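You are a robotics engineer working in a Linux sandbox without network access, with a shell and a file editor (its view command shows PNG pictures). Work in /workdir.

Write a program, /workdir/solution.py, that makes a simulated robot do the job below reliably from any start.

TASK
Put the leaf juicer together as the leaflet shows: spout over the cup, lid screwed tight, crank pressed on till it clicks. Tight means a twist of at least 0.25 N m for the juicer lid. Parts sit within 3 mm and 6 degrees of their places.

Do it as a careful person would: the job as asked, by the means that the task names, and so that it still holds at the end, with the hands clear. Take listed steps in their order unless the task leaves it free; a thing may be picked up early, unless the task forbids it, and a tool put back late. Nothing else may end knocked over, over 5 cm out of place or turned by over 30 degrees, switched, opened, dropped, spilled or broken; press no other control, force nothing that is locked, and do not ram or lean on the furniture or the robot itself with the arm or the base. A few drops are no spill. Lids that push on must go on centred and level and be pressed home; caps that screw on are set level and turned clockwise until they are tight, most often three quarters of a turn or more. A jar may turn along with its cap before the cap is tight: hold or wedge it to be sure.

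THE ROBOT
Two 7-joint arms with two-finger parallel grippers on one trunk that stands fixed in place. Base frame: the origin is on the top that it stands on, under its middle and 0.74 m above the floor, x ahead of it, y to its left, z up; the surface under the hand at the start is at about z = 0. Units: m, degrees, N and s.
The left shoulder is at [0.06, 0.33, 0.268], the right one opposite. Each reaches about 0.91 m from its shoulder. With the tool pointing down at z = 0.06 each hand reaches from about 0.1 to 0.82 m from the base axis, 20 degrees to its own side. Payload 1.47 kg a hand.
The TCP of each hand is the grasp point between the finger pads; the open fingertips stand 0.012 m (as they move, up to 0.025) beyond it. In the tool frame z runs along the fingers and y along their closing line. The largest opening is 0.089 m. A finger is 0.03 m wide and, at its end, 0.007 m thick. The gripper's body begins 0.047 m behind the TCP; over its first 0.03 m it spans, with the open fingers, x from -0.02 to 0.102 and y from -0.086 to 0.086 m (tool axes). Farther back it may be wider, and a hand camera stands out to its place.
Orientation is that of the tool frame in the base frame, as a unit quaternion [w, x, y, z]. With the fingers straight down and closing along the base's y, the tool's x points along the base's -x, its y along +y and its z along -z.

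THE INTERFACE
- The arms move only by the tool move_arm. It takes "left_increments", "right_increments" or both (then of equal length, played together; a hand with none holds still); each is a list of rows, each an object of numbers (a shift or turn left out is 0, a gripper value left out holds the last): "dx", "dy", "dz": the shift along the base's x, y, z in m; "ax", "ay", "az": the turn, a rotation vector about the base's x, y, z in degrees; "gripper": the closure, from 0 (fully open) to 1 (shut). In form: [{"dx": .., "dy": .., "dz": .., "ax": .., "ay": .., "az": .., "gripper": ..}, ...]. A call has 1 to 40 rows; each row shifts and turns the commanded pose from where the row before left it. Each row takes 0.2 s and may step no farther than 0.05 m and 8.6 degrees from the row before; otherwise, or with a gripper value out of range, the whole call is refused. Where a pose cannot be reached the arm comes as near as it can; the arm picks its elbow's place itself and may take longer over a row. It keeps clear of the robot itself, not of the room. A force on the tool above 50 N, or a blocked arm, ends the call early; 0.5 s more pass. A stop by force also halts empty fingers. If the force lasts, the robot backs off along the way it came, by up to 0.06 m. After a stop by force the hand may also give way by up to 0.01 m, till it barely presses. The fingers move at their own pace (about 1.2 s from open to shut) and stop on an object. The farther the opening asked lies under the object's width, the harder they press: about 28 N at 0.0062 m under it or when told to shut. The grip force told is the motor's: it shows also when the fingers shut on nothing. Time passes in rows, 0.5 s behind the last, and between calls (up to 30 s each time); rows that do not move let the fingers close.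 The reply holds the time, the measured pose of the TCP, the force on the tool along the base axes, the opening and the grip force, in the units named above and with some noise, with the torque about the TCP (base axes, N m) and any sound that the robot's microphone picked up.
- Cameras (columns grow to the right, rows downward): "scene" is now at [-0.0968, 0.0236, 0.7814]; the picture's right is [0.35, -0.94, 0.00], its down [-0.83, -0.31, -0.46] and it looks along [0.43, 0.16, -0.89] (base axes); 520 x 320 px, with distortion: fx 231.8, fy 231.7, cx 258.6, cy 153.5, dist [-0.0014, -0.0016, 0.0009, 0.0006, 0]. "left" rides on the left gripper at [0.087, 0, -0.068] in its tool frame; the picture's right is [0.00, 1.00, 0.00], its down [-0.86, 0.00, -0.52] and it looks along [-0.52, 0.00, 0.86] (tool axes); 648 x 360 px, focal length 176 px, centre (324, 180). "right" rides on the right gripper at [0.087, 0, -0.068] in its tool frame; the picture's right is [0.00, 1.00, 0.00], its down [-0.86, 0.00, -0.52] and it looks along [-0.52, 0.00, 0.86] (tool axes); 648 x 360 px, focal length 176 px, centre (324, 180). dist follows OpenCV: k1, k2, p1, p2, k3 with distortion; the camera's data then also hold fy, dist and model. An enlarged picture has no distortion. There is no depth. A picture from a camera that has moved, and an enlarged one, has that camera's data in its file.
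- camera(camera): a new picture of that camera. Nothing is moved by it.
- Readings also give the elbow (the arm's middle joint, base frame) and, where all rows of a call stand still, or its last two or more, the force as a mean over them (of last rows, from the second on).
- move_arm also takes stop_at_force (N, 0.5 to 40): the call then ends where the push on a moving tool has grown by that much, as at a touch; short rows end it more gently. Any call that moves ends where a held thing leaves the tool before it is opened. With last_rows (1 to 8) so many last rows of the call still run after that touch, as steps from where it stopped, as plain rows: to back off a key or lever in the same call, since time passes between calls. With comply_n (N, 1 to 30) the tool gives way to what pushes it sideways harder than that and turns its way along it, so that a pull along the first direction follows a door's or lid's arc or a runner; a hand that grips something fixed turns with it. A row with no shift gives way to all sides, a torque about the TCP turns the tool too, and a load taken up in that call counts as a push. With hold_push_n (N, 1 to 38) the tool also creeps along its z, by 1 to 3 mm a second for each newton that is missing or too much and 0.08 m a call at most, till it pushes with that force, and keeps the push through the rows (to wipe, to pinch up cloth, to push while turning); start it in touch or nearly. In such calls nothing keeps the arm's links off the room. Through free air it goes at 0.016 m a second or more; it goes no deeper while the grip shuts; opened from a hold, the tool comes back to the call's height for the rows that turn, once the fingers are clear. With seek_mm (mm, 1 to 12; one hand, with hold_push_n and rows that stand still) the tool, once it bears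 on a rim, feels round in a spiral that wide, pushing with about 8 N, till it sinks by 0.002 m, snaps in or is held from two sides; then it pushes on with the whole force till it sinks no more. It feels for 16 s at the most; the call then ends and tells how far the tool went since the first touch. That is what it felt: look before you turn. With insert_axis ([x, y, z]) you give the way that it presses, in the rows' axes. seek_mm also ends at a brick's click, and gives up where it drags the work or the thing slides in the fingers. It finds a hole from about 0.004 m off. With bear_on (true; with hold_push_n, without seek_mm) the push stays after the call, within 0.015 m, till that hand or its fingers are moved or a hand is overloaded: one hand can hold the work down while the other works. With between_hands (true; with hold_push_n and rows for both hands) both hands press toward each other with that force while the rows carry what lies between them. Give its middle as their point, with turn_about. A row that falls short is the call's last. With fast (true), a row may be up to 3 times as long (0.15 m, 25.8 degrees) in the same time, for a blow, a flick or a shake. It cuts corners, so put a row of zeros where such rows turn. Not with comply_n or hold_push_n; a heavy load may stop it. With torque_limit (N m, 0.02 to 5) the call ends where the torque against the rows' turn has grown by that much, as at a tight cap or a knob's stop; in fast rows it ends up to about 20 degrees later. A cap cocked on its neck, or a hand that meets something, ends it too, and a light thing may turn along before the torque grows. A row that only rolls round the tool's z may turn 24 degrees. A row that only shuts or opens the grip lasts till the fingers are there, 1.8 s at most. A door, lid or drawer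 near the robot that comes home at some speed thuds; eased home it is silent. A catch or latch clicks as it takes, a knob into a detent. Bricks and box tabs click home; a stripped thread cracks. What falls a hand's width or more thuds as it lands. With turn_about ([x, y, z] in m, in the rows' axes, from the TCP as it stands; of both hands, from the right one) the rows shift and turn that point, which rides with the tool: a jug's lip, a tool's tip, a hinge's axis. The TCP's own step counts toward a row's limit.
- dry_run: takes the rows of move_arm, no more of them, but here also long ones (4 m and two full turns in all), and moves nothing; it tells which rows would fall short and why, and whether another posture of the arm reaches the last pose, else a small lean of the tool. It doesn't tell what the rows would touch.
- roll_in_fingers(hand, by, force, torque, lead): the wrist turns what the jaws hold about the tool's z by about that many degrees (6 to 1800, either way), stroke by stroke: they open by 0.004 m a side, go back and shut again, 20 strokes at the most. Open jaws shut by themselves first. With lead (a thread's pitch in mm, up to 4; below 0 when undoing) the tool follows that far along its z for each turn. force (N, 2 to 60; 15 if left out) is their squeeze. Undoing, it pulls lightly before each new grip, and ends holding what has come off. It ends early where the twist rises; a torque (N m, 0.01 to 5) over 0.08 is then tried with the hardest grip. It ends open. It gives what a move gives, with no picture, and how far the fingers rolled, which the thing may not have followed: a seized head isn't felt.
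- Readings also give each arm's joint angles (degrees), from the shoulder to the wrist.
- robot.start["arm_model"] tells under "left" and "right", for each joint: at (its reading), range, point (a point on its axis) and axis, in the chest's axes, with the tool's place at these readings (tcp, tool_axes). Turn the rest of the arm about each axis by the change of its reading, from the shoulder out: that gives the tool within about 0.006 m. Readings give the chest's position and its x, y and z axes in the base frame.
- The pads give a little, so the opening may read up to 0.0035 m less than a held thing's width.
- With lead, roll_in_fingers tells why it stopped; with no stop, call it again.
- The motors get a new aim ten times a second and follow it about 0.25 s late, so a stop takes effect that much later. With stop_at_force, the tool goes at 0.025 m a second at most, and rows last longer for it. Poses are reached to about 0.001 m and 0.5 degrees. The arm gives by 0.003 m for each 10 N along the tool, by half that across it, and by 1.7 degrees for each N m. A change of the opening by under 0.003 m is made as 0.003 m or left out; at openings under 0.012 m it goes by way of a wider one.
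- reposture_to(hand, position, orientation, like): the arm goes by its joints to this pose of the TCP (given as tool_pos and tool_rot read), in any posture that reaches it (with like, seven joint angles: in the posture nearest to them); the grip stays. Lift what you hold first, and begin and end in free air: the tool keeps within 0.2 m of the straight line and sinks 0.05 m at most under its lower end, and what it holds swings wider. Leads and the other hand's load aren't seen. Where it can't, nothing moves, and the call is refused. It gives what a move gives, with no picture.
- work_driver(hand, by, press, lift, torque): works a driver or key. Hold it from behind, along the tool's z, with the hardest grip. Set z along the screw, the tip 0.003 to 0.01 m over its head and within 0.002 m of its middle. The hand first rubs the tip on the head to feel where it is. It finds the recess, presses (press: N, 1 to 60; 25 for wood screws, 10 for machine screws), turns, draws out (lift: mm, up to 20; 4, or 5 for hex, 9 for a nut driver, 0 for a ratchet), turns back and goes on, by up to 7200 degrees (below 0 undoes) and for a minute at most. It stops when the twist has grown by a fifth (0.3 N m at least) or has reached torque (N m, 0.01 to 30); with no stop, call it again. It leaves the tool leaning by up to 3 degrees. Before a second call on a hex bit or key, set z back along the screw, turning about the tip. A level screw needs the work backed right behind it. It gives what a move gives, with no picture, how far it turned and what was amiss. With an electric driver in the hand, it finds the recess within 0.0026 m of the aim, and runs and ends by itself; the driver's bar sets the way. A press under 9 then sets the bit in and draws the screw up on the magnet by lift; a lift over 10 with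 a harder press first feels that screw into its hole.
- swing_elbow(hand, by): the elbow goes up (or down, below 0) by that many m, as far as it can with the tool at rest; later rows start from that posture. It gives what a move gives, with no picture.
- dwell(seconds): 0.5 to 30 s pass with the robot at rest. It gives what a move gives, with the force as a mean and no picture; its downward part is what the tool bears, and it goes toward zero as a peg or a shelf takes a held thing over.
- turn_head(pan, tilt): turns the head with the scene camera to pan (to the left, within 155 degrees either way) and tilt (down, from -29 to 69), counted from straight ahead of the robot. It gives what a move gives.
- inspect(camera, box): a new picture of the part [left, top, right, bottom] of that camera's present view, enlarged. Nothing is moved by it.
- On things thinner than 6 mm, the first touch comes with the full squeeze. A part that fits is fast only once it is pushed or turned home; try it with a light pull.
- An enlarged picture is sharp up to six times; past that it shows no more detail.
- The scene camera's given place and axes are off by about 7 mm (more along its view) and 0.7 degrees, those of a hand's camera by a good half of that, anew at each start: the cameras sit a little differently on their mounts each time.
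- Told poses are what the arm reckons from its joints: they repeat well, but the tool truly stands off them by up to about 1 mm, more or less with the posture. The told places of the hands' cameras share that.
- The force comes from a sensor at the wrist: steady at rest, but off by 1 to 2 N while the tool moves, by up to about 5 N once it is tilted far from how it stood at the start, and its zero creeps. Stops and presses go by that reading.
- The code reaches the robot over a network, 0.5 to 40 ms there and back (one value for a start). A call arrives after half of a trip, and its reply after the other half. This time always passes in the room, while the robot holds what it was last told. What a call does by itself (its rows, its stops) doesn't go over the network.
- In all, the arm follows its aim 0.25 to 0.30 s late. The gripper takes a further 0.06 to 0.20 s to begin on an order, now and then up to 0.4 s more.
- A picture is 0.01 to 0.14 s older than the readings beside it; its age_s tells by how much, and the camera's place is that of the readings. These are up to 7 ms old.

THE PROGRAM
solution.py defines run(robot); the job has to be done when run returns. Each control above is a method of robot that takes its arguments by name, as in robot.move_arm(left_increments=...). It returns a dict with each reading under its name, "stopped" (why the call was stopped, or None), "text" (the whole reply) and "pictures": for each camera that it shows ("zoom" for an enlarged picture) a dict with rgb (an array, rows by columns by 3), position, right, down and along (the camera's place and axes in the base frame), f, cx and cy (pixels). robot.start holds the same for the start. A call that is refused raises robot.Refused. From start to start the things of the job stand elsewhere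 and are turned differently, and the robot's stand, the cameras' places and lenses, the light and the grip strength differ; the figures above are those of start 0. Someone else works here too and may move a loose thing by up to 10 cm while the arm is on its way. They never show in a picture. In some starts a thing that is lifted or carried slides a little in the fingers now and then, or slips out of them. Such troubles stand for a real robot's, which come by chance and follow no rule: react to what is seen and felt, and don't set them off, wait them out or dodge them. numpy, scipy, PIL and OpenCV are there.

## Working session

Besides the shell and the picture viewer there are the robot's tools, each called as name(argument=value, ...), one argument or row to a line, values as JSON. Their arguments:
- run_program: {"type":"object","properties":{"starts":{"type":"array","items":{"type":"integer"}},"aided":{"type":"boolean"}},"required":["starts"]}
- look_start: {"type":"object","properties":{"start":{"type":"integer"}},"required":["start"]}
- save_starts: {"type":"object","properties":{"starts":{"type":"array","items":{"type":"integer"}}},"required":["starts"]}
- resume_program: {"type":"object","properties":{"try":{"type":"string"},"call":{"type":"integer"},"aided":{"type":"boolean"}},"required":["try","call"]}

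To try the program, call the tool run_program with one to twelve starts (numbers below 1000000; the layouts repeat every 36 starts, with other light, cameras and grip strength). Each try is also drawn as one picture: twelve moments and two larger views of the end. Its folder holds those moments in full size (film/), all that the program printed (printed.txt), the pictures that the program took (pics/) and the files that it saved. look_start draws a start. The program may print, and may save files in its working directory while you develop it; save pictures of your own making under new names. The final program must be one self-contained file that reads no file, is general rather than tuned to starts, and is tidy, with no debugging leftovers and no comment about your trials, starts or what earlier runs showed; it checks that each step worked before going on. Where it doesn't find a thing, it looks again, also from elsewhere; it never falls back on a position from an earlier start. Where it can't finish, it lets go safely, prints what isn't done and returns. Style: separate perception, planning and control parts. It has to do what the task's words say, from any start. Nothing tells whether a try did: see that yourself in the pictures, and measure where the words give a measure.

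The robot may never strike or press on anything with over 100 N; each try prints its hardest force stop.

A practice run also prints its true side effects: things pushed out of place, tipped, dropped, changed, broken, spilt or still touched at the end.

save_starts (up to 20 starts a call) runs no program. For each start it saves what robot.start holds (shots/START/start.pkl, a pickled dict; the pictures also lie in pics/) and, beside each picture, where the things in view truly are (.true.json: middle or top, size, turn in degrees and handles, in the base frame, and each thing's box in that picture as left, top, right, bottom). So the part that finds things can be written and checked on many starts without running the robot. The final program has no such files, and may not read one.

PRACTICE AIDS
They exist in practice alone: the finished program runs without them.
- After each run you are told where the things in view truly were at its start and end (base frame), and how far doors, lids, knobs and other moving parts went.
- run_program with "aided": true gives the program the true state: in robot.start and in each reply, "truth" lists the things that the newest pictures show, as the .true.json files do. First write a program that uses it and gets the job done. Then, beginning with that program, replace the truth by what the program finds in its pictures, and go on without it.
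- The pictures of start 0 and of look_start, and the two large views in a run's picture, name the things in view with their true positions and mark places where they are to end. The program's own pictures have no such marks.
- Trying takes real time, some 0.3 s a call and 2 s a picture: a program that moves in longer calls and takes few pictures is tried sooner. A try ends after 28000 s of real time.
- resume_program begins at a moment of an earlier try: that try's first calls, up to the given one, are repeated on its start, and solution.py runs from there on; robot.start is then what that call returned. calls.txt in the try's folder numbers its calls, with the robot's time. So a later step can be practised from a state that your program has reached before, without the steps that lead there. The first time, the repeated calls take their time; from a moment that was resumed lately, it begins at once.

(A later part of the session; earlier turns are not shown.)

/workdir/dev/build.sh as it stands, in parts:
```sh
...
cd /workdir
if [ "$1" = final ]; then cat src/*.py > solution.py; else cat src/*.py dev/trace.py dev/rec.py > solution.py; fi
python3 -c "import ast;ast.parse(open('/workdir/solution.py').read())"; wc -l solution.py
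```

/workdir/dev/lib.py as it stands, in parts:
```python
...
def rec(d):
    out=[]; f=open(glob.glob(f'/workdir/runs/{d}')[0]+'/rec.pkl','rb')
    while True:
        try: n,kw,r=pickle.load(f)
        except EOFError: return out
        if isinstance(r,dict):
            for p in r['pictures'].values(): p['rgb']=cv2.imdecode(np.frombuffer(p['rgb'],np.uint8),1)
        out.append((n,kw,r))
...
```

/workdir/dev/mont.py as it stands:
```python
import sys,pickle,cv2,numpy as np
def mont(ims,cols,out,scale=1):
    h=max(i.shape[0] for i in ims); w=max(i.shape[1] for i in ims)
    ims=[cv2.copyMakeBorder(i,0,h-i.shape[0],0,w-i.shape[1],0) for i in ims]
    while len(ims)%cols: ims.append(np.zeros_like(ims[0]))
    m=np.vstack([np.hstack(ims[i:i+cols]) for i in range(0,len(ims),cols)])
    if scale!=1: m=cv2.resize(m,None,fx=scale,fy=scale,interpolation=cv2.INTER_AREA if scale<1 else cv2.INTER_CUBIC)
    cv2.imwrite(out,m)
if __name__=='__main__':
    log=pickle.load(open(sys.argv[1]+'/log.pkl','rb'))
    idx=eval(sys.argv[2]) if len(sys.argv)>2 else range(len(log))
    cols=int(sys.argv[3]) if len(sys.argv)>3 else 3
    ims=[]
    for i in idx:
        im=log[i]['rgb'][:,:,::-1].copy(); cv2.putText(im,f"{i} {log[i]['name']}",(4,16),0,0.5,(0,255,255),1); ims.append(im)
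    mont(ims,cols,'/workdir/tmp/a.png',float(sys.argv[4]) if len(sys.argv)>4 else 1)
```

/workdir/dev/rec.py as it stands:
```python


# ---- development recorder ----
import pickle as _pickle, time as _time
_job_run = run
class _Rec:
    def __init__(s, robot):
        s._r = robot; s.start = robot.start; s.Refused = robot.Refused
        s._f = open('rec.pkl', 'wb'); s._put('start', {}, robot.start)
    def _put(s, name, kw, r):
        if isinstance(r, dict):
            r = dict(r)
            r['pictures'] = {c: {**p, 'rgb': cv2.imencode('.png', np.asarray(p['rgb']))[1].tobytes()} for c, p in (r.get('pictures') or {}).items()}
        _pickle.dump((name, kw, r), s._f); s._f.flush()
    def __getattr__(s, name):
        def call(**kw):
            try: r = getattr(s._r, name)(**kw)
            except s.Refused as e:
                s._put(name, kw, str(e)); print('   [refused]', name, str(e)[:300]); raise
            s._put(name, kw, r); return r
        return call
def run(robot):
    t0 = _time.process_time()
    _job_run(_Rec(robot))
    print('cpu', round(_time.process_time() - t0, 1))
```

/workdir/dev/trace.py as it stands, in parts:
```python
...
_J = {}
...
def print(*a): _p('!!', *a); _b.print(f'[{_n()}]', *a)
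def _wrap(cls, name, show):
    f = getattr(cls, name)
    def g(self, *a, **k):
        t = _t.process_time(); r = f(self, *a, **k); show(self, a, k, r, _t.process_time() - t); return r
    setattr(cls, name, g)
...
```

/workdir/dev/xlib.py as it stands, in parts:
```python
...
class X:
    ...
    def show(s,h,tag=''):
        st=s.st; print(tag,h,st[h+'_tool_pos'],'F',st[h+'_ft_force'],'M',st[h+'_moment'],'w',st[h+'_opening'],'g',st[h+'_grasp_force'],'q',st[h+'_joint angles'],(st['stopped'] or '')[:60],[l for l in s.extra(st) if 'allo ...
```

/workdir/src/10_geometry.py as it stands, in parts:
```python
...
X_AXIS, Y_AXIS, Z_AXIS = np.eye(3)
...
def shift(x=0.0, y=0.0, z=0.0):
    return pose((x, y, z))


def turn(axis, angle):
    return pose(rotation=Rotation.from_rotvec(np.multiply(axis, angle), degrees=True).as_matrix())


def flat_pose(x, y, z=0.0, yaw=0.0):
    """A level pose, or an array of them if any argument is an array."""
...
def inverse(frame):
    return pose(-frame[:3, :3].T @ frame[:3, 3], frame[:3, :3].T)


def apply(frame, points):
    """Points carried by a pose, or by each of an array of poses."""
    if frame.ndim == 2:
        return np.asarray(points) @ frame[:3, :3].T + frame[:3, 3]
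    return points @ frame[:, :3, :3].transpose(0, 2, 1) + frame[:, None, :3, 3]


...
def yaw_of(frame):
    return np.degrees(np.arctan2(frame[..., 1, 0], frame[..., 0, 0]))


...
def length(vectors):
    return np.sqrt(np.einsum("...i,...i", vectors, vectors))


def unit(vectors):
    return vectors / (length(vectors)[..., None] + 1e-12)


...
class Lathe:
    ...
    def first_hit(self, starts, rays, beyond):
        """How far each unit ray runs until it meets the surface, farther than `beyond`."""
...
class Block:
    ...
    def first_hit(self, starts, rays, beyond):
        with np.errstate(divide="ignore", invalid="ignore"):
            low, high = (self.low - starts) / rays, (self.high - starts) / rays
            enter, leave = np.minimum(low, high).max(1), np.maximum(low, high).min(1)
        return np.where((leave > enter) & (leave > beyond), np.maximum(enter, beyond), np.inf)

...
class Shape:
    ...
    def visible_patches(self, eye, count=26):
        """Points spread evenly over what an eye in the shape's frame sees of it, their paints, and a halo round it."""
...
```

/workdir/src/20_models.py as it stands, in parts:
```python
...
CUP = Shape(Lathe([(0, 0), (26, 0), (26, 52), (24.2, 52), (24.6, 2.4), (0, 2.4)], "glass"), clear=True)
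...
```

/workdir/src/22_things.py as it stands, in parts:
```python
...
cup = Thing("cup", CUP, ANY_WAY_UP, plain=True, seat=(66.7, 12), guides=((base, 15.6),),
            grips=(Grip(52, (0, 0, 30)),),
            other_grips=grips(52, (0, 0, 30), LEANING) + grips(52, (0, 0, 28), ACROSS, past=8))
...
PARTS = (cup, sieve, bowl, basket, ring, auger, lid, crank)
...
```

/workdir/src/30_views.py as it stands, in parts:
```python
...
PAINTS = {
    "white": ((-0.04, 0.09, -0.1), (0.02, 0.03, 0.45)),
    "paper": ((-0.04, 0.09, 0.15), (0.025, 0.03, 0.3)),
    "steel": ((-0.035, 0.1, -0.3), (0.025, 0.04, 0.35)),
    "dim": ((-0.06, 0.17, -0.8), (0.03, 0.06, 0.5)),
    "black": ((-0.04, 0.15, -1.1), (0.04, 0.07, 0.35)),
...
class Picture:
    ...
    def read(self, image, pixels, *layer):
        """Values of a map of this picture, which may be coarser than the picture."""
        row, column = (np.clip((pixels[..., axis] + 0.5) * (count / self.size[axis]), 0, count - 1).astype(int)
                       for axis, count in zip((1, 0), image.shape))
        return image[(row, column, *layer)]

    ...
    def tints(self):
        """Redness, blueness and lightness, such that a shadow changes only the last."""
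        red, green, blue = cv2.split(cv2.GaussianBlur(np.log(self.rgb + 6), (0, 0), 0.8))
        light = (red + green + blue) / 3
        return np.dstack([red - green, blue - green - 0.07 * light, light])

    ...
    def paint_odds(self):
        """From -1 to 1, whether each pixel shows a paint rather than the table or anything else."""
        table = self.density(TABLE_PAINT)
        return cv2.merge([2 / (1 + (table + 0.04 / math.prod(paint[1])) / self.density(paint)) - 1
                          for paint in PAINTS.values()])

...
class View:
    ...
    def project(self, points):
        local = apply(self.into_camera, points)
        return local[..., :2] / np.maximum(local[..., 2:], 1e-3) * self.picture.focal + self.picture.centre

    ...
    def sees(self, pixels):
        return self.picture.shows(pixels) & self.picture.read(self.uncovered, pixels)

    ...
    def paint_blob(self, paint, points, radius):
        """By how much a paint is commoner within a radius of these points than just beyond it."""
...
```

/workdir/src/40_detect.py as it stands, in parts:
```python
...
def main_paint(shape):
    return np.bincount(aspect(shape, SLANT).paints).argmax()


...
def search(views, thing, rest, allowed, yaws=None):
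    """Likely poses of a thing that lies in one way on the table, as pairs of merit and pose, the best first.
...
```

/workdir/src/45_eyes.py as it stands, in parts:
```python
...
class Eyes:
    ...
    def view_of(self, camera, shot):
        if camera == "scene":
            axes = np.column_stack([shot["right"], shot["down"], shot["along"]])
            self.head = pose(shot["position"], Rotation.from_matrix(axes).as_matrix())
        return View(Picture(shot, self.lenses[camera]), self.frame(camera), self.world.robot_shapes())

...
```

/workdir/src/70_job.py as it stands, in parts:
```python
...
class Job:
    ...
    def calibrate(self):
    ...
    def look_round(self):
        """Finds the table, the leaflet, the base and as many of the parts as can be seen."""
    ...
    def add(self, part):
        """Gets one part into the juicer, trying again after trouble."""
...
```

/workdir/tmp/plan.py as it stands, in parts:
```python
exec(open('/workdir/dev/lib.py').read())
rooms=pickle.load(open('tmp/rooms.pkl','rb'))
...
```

```bash
cd /workdir && sed -n '13,48p' runs/018_start7/trace.txt | cut -c1-200; echo ....; grep -B12 -A8 "under the hand" runs/018_start2/trace.txt | cut -c1-200;  echo ....; grep -B8 -A8 "under the hand" runs/018_start27/trace.txt | cut -c1-200
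```

```text
[37] plan cup right pitch 0 seat cost 1.0 (0.0 0.3) 0.1s
[39]   go right 1 [-27. -32.   0. 150.  -0.  62. 148.] off 1
[42] confirm right cup True [ 333.5 -466.4    0. ] yaw -175 tilt 0.0 (0.50 0.57 v1.0)
[43] confirm right crank False [ 545.8 -466.3   11. ] 
[43] plan cup right pitch 0 seat cost 0.6 (0.0 0.3) 0.0s
[45]   go right 1 [-27. -32.   0. 150.  -0.  62. 148.] off 2
[51]   locate cup agr 0.58 v1.0 d [-0.8  0.2  0.1] [-0.1  0.1  0. ] [ 332.7 -466.2    0.1] yaw -175 tilt 0.2
[55]    reply move_arm {} ["right joints allow a turn about the tool's z of: [70.0, -360.0]", 'stopped in row 9 (right hand): the held thing left the tool; the commanded pose is now the measured one']
[55] !! Trouble: the cup slipped out of the fingers.
[59]   go right 1 [-30. -34.   0. 126.  -0.  88. 135.] off 1
[62] confirm right crank True [ 528.6 -499.7   11. ] yaw 93 tilt 90.0 (0.60 0.44 v1.0) (0.38 0.13 v1.0)
[64]   go right 1 [-10. -52.   0. 135.  -0.  97. 135.] off 1
[67] confirm right cup False [ 343.3 -540.4   26. ] 
[69]   go left 1 [ 90.  -7.   0. 103.   0.  84. 135.] off 6
[72] confirm left cup True [ 347. -566.   26.] yaw -172 tilt 90.0 (0.47 0.52 v1.0) (0.51 0.51 v1.0) (0.21 0.23 v1.0)
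[72] plan cup right pitch 65 stage [385.8 259.4   0. ] yaw 120 tilt 0.0 cost 7.6 (0.4 1.1) 0.4s
[74]   go left 1 [ 30.  23.   0.  64.   0.  92. 135.] off 1
[75]   go right 1 [ -26.  -32.    0.  158.  -30.   44. -104.] off 2
[78] confirm right cup True [ 338.7 -515.3   26. ] yaw 9 tilt 90.0 (0.42 0.43 v1.0) (0.44 0.40 v1.0) (0.23 0.21 v1.0)
[78] plan cup right pitch 65 stage [385.8 259.4   0. ] yaw 120 tilt 0.0 cost 7.5 (0.4 1.1) 0.4s
[80]   go right 1 [-46.  -2.   0. 125.  14.  79.  29.] off 4
[83] confirm right cup False [ 342.9 -541.    26. ] 
[84] confirm right cup False [ 343.3 -544.5   26. ] 
[84] !! Trouble: the cup isn't where it was.
[86]   go right 1 [-30.  -7.   0. 103.   0.  84.  65.] off 6
[89] confirm right cup False [ 343.3 -542.3   26. ] 
[91]   go right 1 [-30. -34.   0. 126.  -0.  88. 135.] off 1
[95]   go left 1 [ 90. -52.   0. 135.   0.  97.  65.] off 4
[99]   go right 1 [-10. -52.   0. 135.  -0.  97. 135.] off 1
[100]   go left 1 [ 90.  -7.   0. 103.   0.  84.   0.] off 3
[104]   go right 1 [-10. -52.   0. 135.  -0.  97. 135.] off 1
[107] confirm right cup False [ 343.3 -540.4   26. ] 
[109]   go left 1 [ 50. -34.   0. 126.   0.  88. 135.] off 4
[112] confirm left cup True [ 346.2 -561.1   26. ] yaw -171 tilt 90.0 (0.56 0.53 v1.0) (0.51 0.50 v1.0) (0.32 0.27 v1.0)
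[112] plan cup right pitch 65 stage [385.8 259.4   0. ] yaw 120 tilt 0.0 cost 7.3 (0.4 1.1) 0.5s
[114]   go left 1 [ 10. -52.   0. 135.   0.  97. 135.] off 0
....
[35] confirm left cup True [ 269.3 -399.2    0. ] yaw 85 tilt 0.0 (0.72 0.68 v1.0)
[36] confirm left crank True [ 565.  -588.8   11. ] yaw 105 tilt 90.0 (0.73 0.55 v1.0)
[38]   go right 1 [-70.  -7.   0. 103.  -0.  84. 135.] off 4
[39]   go left 1 [ 90.  -7.   0. 103.  -0.  84. 135.] off 10
[42] confirm left basket True [  90.5 -200.     0. ] yaw 77 tilt 0.0 (0.89 0.67 v1.0)
[42] plan cup right pitch 0 seat cost 3.3 (2.2 0.1) 0.1s
[44]   go left 1 [ 70.  -7.   0. 103.  -0.  84. 135.] off 1
[45]   go right 1 [-18. -54.   0. 162.  -0.  72. 136.] off 0
[48] confirm right cup True [ 268.6 -400.     0. ] yaw -153 tilt 0.0 (0.51 0.67 v1.0)
[48] plan cup right pitch 0 seat cost 2.5 (2.2 0.1) 0.1s
[50]   go right 1 [-19. -54.   0. 162.  -0.  72. 134.] off 0
[56]   locate cup agr 0.09 v1.0 d [ 0.1  0.3 -0.2] [-0. -0.  0.] [ 268.7 -399.7   -0.2] yaw -153 tilt 0.0
[56] !! Trouble: the cup isn't under the hand.
[58] plan cup right pitch 0 seat cost 4.5 (3.6 0.1) 0.1s
[60]   go right 1 [ 26. -66. -35. 160. -32.  83. 122.] off 4
[63] confirm right cup False [ 268.6 -400.    26. ] (0.09 -0.63 v1.0)
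[64] confirm right cup True [ 354.6 -432.6    0. ] yaw -154 tilt 0.0 (0.46 0.65 v1.0)
[64] plan cup right pitch 0 seat cost 0.9 (0.0 0.1) 0.1s
[66]   go right 1 [-19. -30.   0. 149.  -0.  61. 119.] off 1
[69] confirm right cup True [ 351.9 -432.3    0. ] yaw -135 tilt 0.0 (0.50 0.61 v1.0)
[69] plan cup right pitch 0 seat cost 0.3 (0.0 0.1) 0.1s
....
[37] confirm left crank True [ 420.6 -581.3   11. ] yaw -179 tilt 90.0 (0.71 0.54 v1.0)
[37] plan cup left pitch 0 seat cost 2.7 (1.6 0.0) 0.2s
[40]   go right 2 [-170.   23.    0.   64.    0.   92.  135.] off 6
[41]   go left 1 [ 83.  17.   0.  99.   0.  64. 102.] off 2
[44] confirm left cup True [ 119.3 -210.8    0. ] yaw 10 tilt 0.0 (0.52 0.59 v1.0)
[44] plan cup left pitch 0 seat cost 1.4 (1.0 0.0) 0.2s
[46]   go left 1 [ 84.  15.   0. 102.   0.  63. 109.] off 1
[52]   locate cup agr 0.09 v1.0 d [ 2.7 -3.   0.1] [ 0. -0. -0.] [ 122.1 -213.8    0.1] yaw 10 tilt 0.0
[52] !! Trouble: the cup isn't under the hand.
[54] plan cup left pitch 0 seat cost 4.2 (3.7 0.0) 0.2s
[56]   go left 1 [ 84.  15.   0. 102.   0.  63. 154.] off 1
[59] confirm left cup False [ 119.3 -210.8   26. ] (0.09 -0.56 v1.0)
[60] confirm left cup True [ 134.  -134.6    0. ] yaw 26 tilt 0.0 (0.50 0.50 v1.0)
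[60] plan cup left pitch 0 seat cost 0.6 (0.0 0.0) 0.2s
[62]   go left 1 [ 81.   2.   0. 119.  -0.  59. 122.] off 1
[65] confirm left cup True [ 134.4 -135.3    0. ] yaw 39 tilt 0.0 (0.53 0.53 v1.0)
[65] plan cup left pitch 0 seat cost 0.4 (0.0 0.0) 0.2s
```

```bash
cd /workdir && cat > dev/show.py <<'E'
# show.py run calls... : montage of the pictures of these calls
exec(open('/workdir/dev/lib.py').read())
R=rec(sys.argv[1]); ims=[]
for n in map(int,sys.argv[2:]):
    for c,p in R[n][2]['pictures'].items():
        im=np.ascontiguousarray(p['rgb'][:,:,::-1]); im=cv2.resize(im,(648,360)); cv2.putText(im,f'{n} {R[n][0]} {c}',(5,15),0,0.5,(0,0,255),1); ims.append(im)
mont(ims,2 if len(ims)<7 else 3,'tmp/m.png',1 if len(ims)<7 else 0.8)
E
python3 dev/show.py 018_start7 67 72 78 83
```

```text
(no output)
```

View /workdir/tmp/m.png

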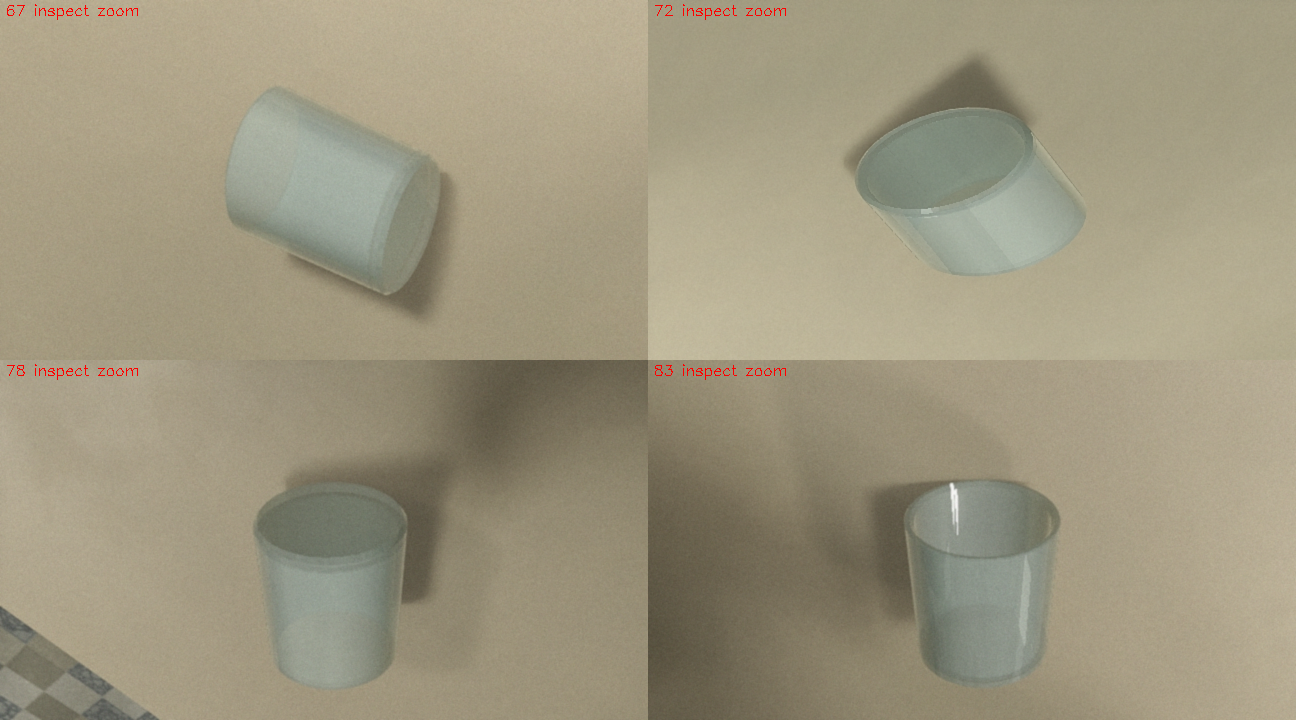

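```bash
cd /workdir && python3 - <<'E'
p='dev/rec.py'; s=open(p).read()
s=s.replace("            r = dict(r)\n","""            r = dict(r)
            j = _J.get('job')
            if j is not None and name in ('camera', 'inspect', 'reposture_to', 'move_arm'):
                w = j.world
                r['state'] = dict(table=w.table, places={t.name: F.copy() for t, F in w.places.items()}, fitted=[t.name for t in w.fitted],
                                  loads={h: (t.name, F) for h, (t, F) in w.loads.items()}, head=j.eyes.head,
                                  lenses={c: dict(vars(l)) for c, l in j.eyes.lenses.items()})
""")
s+='''_wrap(Job, '__init__', lambda s, a, k, r, t: _J.update(job=s))
'''
open(p,'w').write(s)
open('dev/lib.py','a').write('''
THINGS={t.name:t for t in (leaflet,base,*PARTS)}
class Fake:
    class Refused(Exception): pass
    def __init__(s,R,n=1): s.R=R; s.n=n; s.start=R[0][2]; s.stop=None
    def __getattr__(s,name):
        def call(**kw):
            if s.stop is not None and s.n>=s.stop: raise StopIteration
            if name=='dwell' and s.R[s.n][0]!='dwell': return s.last
            c,k,r=s.R[s.n]; assert c==name,(s.n,c,name); s.n+=1
            if isinstance(r,str): raise s.Refused(r)
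            return r
        return call
def job_at(R,n):
    """The job as it stood when call n was made; its next call gives that call's reply."""
    f=Fake(R,n); j=Job(f); w=j.world; st=R[n][2]['state']
    f.last=next(R[i][2] for i in range(n-1,-1,-1) if isinstance(R[i][2],dict) and 'left_tool_pos' in R[i][2]); w.read(f.last)
    w.table=st['table']; w.places.update({THINGS[k]:F for k,F in st['places'].items()}); w.fitted+=[THINGS[k] for k in st['fitted']]
    w.loads.update({h:(THINGS[k],F) for h,(k,F) in st['loads'].items()}); j.eyes.head=st['head']
    for c,d in st['lenses'].items(): vars(j.eyes.lenses[c]).update(d)
    return j
def view_at(R,n):
    j=job_at(R,n); c=R[n][1]['camera']; return j,j.eyes.view_of(c,list(R[n][2]['pictures'].values())[0])
def replay(R,stop):
    f=Fake(R); f.stop=stop; j=Job(f)
    try:
        j.calibrate(); j.look_round()
        for p in PARTS: j.add(p)
    except StopIteration: pass
    except RuntimeError: pass
    f.stop=None
    return j
''')
E
cat > tmp/d5.py <<'E'
exec(open('/workdir/dev/lib.py').read())
R=rec('018_start7'); j=replay(R,83); w=j.world
v=j.eyes.view_of('right',R[83][2]['pictures']['zoom']); P=v.picture
print('tint',P.lens.table_tint, 'cup px',P.tints[240,330]-P.lens.table_tint,'table px',P.tints[240,500]-P.lens.table_tint)
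o=P.paint_odds[...,list(PAINTS).index('glass')]
cv2.imwrite('tmp/m.png',np.hstack([P.rgb[:,:,::-1],np.dstack([(o+1)*127]*3)]))
mid=np.array([0.3429,-0.541,0.026])
for rest in cup.rest_poses: print([(round(m,2),F[:3,3],round(yaw_of(F))) for m,F in search([v],cup,rest,lambda p:np.linalg.norm(p[:,:2]-mid[:2],axis=1)<0.03)])
print(v.paint_blob(main_paint(CUP),mid[None],0.6*CUP.radius))
E
python3 tmp/d5.py
```

```text
Trouble: the cup slipped out of the fingers.
tint [ 0.07 -0.53  4.85] cup px [-0.13  0.11  0.16] table px [-0.    0.01  0.22]
[]
[]
[]
[0.2][ WARN:0@14.550] global loadsave.cpp:1063 imwrite_ Unsupported depth image for selected encoder is fallbacked to CV_8U.
```

View /workdir/tmp/m.png

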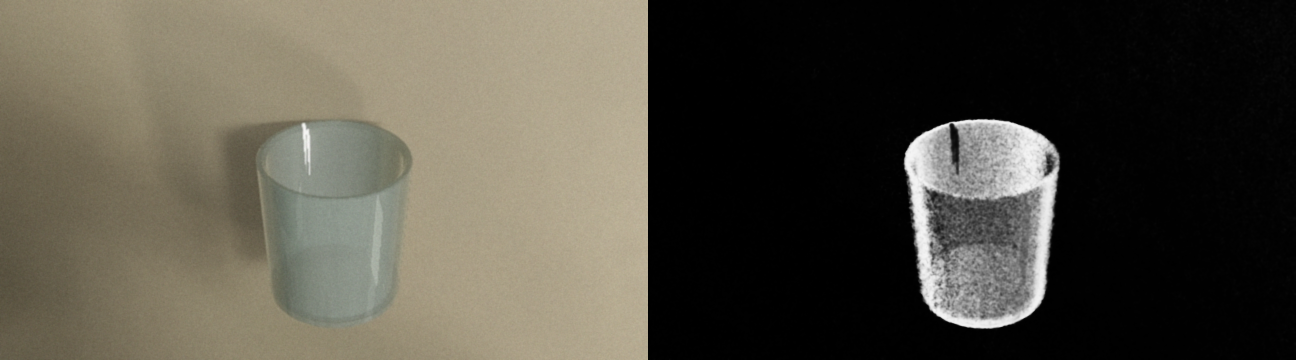

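```bash
cd /workdir && grep -E "Trouble|plan|confirm|stopped|touched" runs/018_start27/trace.txt | sed -n '/^\[22[0-9]\]/,$p' | sed 's/\["[a-z]* joints allow[^"]*", //; s/the commanded pose.*//' | cut -c1-150 | awk '!(/plan/ && prev==$3$4$6){print} /plan/{prev=$3$4$6} /Trouble/{prev=""}'
```

```text
[229]    reply reposture_to {'hand': 'right'} ['heard: thud', 'stopped (right hand): the held thing left the tool; 
[229] !! Trouble: the seal ring slipped out of the fingers.
[235] confirm right seal ring True [  90.7 -147.8    0. ] yaw -13 tilt 0.0 (0.71 0.56 v0.9) (0.67 0.10 v0.8) (0.98 0.77 v1.0)
[235] plan seal ring left pitch 0 seat cost 1.9 (0.0 0.0) 0.4s
[245] confirm left seal ring True [  92.1 -149.4    0. ] yaw -48 tilt 0.0 (0.91 0.84 v1.0)
[273]   touched 8.6 above target [ 239.5 -175.9  152.6] yaw -15 tilt 0.1
[278] plan auger left pitch 0 seat cost 0.5 (0.0 0.0) 0.1s
[283] confirm left auger True [ 365.  -186.7    0. ] yaw -21 tilt 0.0 (0.78 0.51 v1.0)
[295]    reply move_arm {} 'stopped in row 7 (left hand): the held thing left the tool; 
[295] !! Trouble: the auger slipped out of the fingers.
[302] confirm left auger True [ 362.8 -189.5    0. ] yaw -124 tilt 0.0 (0.80 0.46 v1.0) (0.76 0.52 v1.0)
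[302] plan auger left pitch 0 seat cost 0.3 (0.0 0.0) 0.1s
[307] confirm left auger True [ 363.1 -189.4    0. ] yaw -66 tilt 0.0 (0.73 0.48 v1.0)
[333]   touched 3.9 above target [ 237.3 -177.7   99.4] yaw -75 tilt 0.1
[338] plan lid right pitch 0 seat cost 3.3 (1.8 0.1) 0.1s
[345] confirm right lid True [ 281.1 -381.9    0. ] yaw 158 tilt 0.0 (0.88 0.80 v1.0) (0.64 0.63 v1.0) (0.69 0.57 v1.0)
[379]   touched 4.7 above target [ 238.6 -175.4  144.7] yaw -150 tilt 0.5
[382]    reply roll_in_fingers {'hand': 'right', 'by': 1080, 'force': 25, 'torque': 0.4, 'lead': 4} ['fingers rolled: 731.0', 'strokes: 6', 'stopped: 
[387] plan crank right pitch 65 stage [389.4  33.9   0. ] yaw -150 tilt 0.0 cost 6.5 (0.4 1.1) 0.2s
[393] confirm right crank True [ 419.9 -582.7   11. ] yaw -179 tilt 90.0 (0.81 0.60 v1.0)
[405]    reply move_arm {} 'heard: thud', 'stopped in row 9 (right hand): the held thing left the tool; 
[405] !! Trouble: the crank slipped out of the fingers.
[412] confirm right crank True [ 383.2 -667.9   11. ] yaw 126 tilt 90.0 (0.83 0.53 v1.0) (0.76 0.54 v1.0) (0.45 0.13 v1.0)
[412] plan crank right pitch 65 stage [ 377.7 -132.6    0. ] yaw 0 tilt 0.0 cost 6.2 (0.4 1.2) 0.3s
[417] confirm right crank True [ 384.9 -666.5   11. ] yaw 126 tilt 90.0 (0.88 0.62 v1.0)
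[432]    reply reposture_to {'hand': 'right'} ['heard: thud', 'stopped (right hand): the held thing left the tool; 
[432] !! Trouble: the crank slipped out of the fingers.
[439] confirm right crank True [ 464.5 -669.5   11. ] yaw 131 tilt 90.0 (0.88 0.57 v1.0) (0.84 0.29 v0.9) (0.68 0.54 v1.0)
[439] plan crank right pitch 65 stage [220.1  15.4   0. ] yaw 60 tilt 0.0 cost 6.4 (0.4 1.1) 0.3s
[444] confirm right crank True [ 464.  -670.2   11. ] yaw 131 tilt 90.0 (0.87 0.61 v1.0)
[465]   touched 4.1 above target [220.1  15.5   1.3] yaw 60 tilt 0.2
[467] plan crank right pitch 0 seat cost 1.0 (0.0 0.0) 0.1s
[473] confirm right crank True [220.1  15.7   0. ] yaw 60 tilt 0.0 (0.86 0.28 v0.9) (0.91 0.30 v0.9) (0.85 0.67 v1.0)
[495] !! Trouble: the auger isn't seen where it should be.
[502]   touched 4.0 above target [220.   15.8   1. ] yaw 61 tilt 0.1
[504] plan crank left pitch 0 seat cost 1.0 (0.0 0.0) 0.1s
[510] confirm left crank True [219.8  15.2   0. ] yaw 61 tilt 0.0 (0.90 0.10 v1.0) (0.90 0.24 v1.0) (0.75 0.63 v1.0)
[526]    reply reposture_to {'hand': 'left'} ['heard: thud', 'stopped (left hand): the held thing left the tool; 
[526] !! Trouble: the crank slipped out of the fingers.
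[532] confirm left crank False [ 81.5 -57.2  21.1] (0.77 0.59 v1.0) (0.84 0.28 v1.0) (0.53 0.25 v1.0)
[541] confirm right crank False [ 86.8 -32.3  21.1] (0.21 0.14 v0.7)
[542] confirm right crank False [67.3 -7.4 11. ] (0.28 0.16 v0.6) (0.20 0.11 v0.8) (0.25 0.15 v0.6)
[555] confirm right crank True [ 29.1 -59.4   0. ] yaw -2 tilt 0.0 (0.80 0.37 v1.0)
[555] plan crank right pitch 0 stage [208.2  59.8   0. ] yaw -30 tilt 0.0 cost 5.6 (0.7 0.0) 0.4s
[561] confirm right crank True [ 31.4 -62.4   0. ] yaw -2 tilt 0.0 (0.87 0.41 v1.0)
[580]   touched 3.9 above target [208.1  60.2   1. ] yaw -30 tilt 0.2
[582] plan crank left pitch 0 seat cost 1.0 (0.0 0.0) 0.0s
[588] confirm left crank True [208.4  60.4   0. ] yaw -30 tilt 0.0 (0.78 0.08 v0.9) (0.73 0.32 v0.9) (0.72 0.63 v1.0)
[611] !! Trouble: the auger isn't seen where it should be.
[618]   touched 3.0 above target [208.1  60.2   0. ] yaw -29 tilt 0.1
[620] plan crank right pitch 0 seat cost 2.8 (0.0 1.5) 0.0s
[626] confirm right crank True [208.5  60.8   0. ] yaw -30 tilt 0.0 (0.80 0.35 v1.0) (0.87 0.68 v1.0) (0.36 0.23 v1.0)
[649]   touched 4.5 above target [ 238.  -175.8  192. ] yaw -89 tilt 0.2
```

```bash
cd /workdir && cat > tmp/d6.py <<'E'
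exec(open('/workdir/dev/lib.py').read())
import io,contextlib
def stats(v,F,tag):
    eye=apply(inverse(F),v.eye); pts,_,_=CUP.visible_patches(eye,60); rays=unit(pts-eye); d=length(pts-eye)
    two=np.isfinite(CUP.first_hit(np.eye(4),eye,rays,d+0.010)).any(0)
    px=v.project(apply(F,pts)); t=v.picture.read(v.picture.tints,px)-v.picture.lens.table_tint; ok=v.sees(px)
    print(tag,*[f'| {k} n={m.sum()} med {np.round(np.median(t[m],0),3).tolist()} sd {np.round(t[m].std(0),3).tolist()}' for k,m in (('one',ok&~two),('two',ok&two))])
for run,calls in (('018_start7',(42,51)),('018_start2',(35,48,64,69)),('018_start27',(44,60,65))):
    R=rec(run)
    for n in calls:
        with contextlib.redirect_stdout(io.StringIO()): j=replay(R,n+1)
        c=R[n][1]['camera']; 
        v=j.eyes.view_of(c,R[n][2]['pictures']['zoom']); stats(v,j.world.places[cup],f'{run} {n}')
R=rec('018_start7'); F=flat_pose(0.343,-0.541,0.026,-171)@turn(X_AXIS,90)@shift(z=-0.026)
for n in (67,72,78,83):
    j=replay(R,n); v=j.eyes.view_of(R[n][1]['camera'],R[n][2]['pictures']['zoom']); stats(v,F,f'lying {n}')
E
timeout 560 python3 tmp/d6.py 2>&1 | grep -v Trouble
```

```text
018_start7 42 | one n=888 med [-0.0820000022649765, 0.07100000232458115, 0.032999999821186066] sd [0.017000000923871994, 0.02199999988079071, 0.050999999046325684] | two n=280 med [-0.06800000369548798, 0.052000001072883606, 0.11500000208616257] sd [0.019999999552965164, 0.020999999716877937, 0.041999999433755875]
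018_start7 51 | one n=842 med [-0.09200000017881393, 0.0860000029206276, -0.10700000077486038] sd [0.019999999552965164, 0.019999999552965164, 0.07100000232458115] | two n=483 med [-0.0949999988079071, 0.07900000363588333, -0.05900000035762787] sd [0.02199999988079071, 0.02199999988079071, 0.03500000014901161]
018_start2 35 | one n=690 med [-0.07900000363588333, 0.04800000041723251, -0.17499999701976776] sd [0.019999999552965164, 0.020999999716877937, 0.09000000357627869] | two n=627 med [-0.1120000034570694, 0.08799999952316284, -0.25600001215934753] sd [0.023000000044703484, 0.024000000208616257, 0.09799999743700027]
018_start2 48 | one n=884 med [-0.07800000160932541, 0.08100000023841858, -0.06700000166893005] sd [0.017000000923871994, 0.020999999716877937, 0.07199999690055847] | two n=271 med [-0.06599999964237213, 0.052000001072883606, -0.014999999664723873] sd [0.02199999988079071, 0.02500000037252903, 0.03999999910593033]
018_start2 64 | one n=853 med [-0.07900000363588333, 0.08799999952316284, -0.03700000047683716] sd [0.023000000044703484, 0.02500000037252903, 0.0689999982714653] | two n=368 med [-0.0820000022649765, 0.07800000160932541, -0.023000000044703484] sd [0.017999999225139618, 0.023000000044703484, 0.04800000041723251]
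018_start2 69 | one n=881 med [-0.07400000095367432, 0.07900000363588333, -0.11400000005960464] sd [0.017999999225139618, 0.02500000037252903, 0.06499999761581421] | two n=270 med [-0.061000000685453415, 0.05299999937415123, -0.035999998450279236] sd [0.024000000208616257, 0.02800000086426735, 0.04600000008940697]
018_start27 44 | one n=885 med [-0.0820000022649765, 0.0729999989271164, -0.0560000017285347] sd [0.017000000923871994, 0.03500000014901161, 0.14900000393390656] | two n=284 med [-0.06599999964237213, 0.04600000008940697, -0.11299999803304672] sd [0.020999999716877937, 0.023000000044703484, 0.10499999672174454]
018_start27 60 | one n=837 med [-0.08500000089406967, 0.09300000220537186, 0.04800000041723251] sd [0.017999999225139618, 0.03099999949336052, 0.052000001072883606] | two n=181 med [-0.08799999952316284, 0.06700000166893005, 0.11299999803304672] sd [0.032999999821186066, 0.039000000804662704, 0.05299999937415123]
018_start27 65 | one n=888 med [-0.07900000363588333, 0.07699999958276749, -0.18299999833106995] sd [0.01899999938905239, 0.032999999821186066, 0.06700000166893005] | two n=277 med [-0.054999999701976776, 0.052000001072883606, -0.16200000047683716] sd [0.026000000536441803, 0.027000000700354576, 0.06800000369548798]
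lying 67 | one n=290 med [-0.07599999755620956, 0.05000000074505806, -0.008999999612569809] sd [0.02199999988079071, 0.020999999716877937, 0.08900000154972076] | two n=963 med [-0.11900000274181366, 0.10000000149011612, 0.1770000010728836] sd [0.02199999988079071, 0.023000000044703484, 0.09399999678134918]
lying 72 | one n=718 med [-0.11900000274181366, 0.06700000166893005, -0.03700000047683716] sd [0.032999999821186066, 0.01899999938905239, 0.08299999684095383] | two n=595 med [-0.09600000083446503, 0.08100000023841858, 0.17800000309944153] sd [0.019999999552965164, 0.019999999552965164, 0.07199999690055847]
lying 78 | one n=510 med [-0.10100000351667404, 0.06499999761581421, -0.15000000596046448] sd [0.02800000086426735, 0.01899999938905239, 0.1080000028014183] | two n=834 med [-0.10199999809265137, 0.08799999952316284, 0.09099999815225601] sd [0.02199999988079071, 0.02199999988079071, 0.09700000286102295]
lying 83 | one n=525 med [-0.11100000143051147, 0.10199999809265137, 0.08299999684095383] sd [0.029999999329447746, 0.03200000151991844, 0.10899999737739563] | two n=817 med [-0.10899999737739563, 0.10499999672174454, 0.10700000077486038] sd [0.02500000037252903, 0.028999999165534973, 0.11900000274181366]
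```

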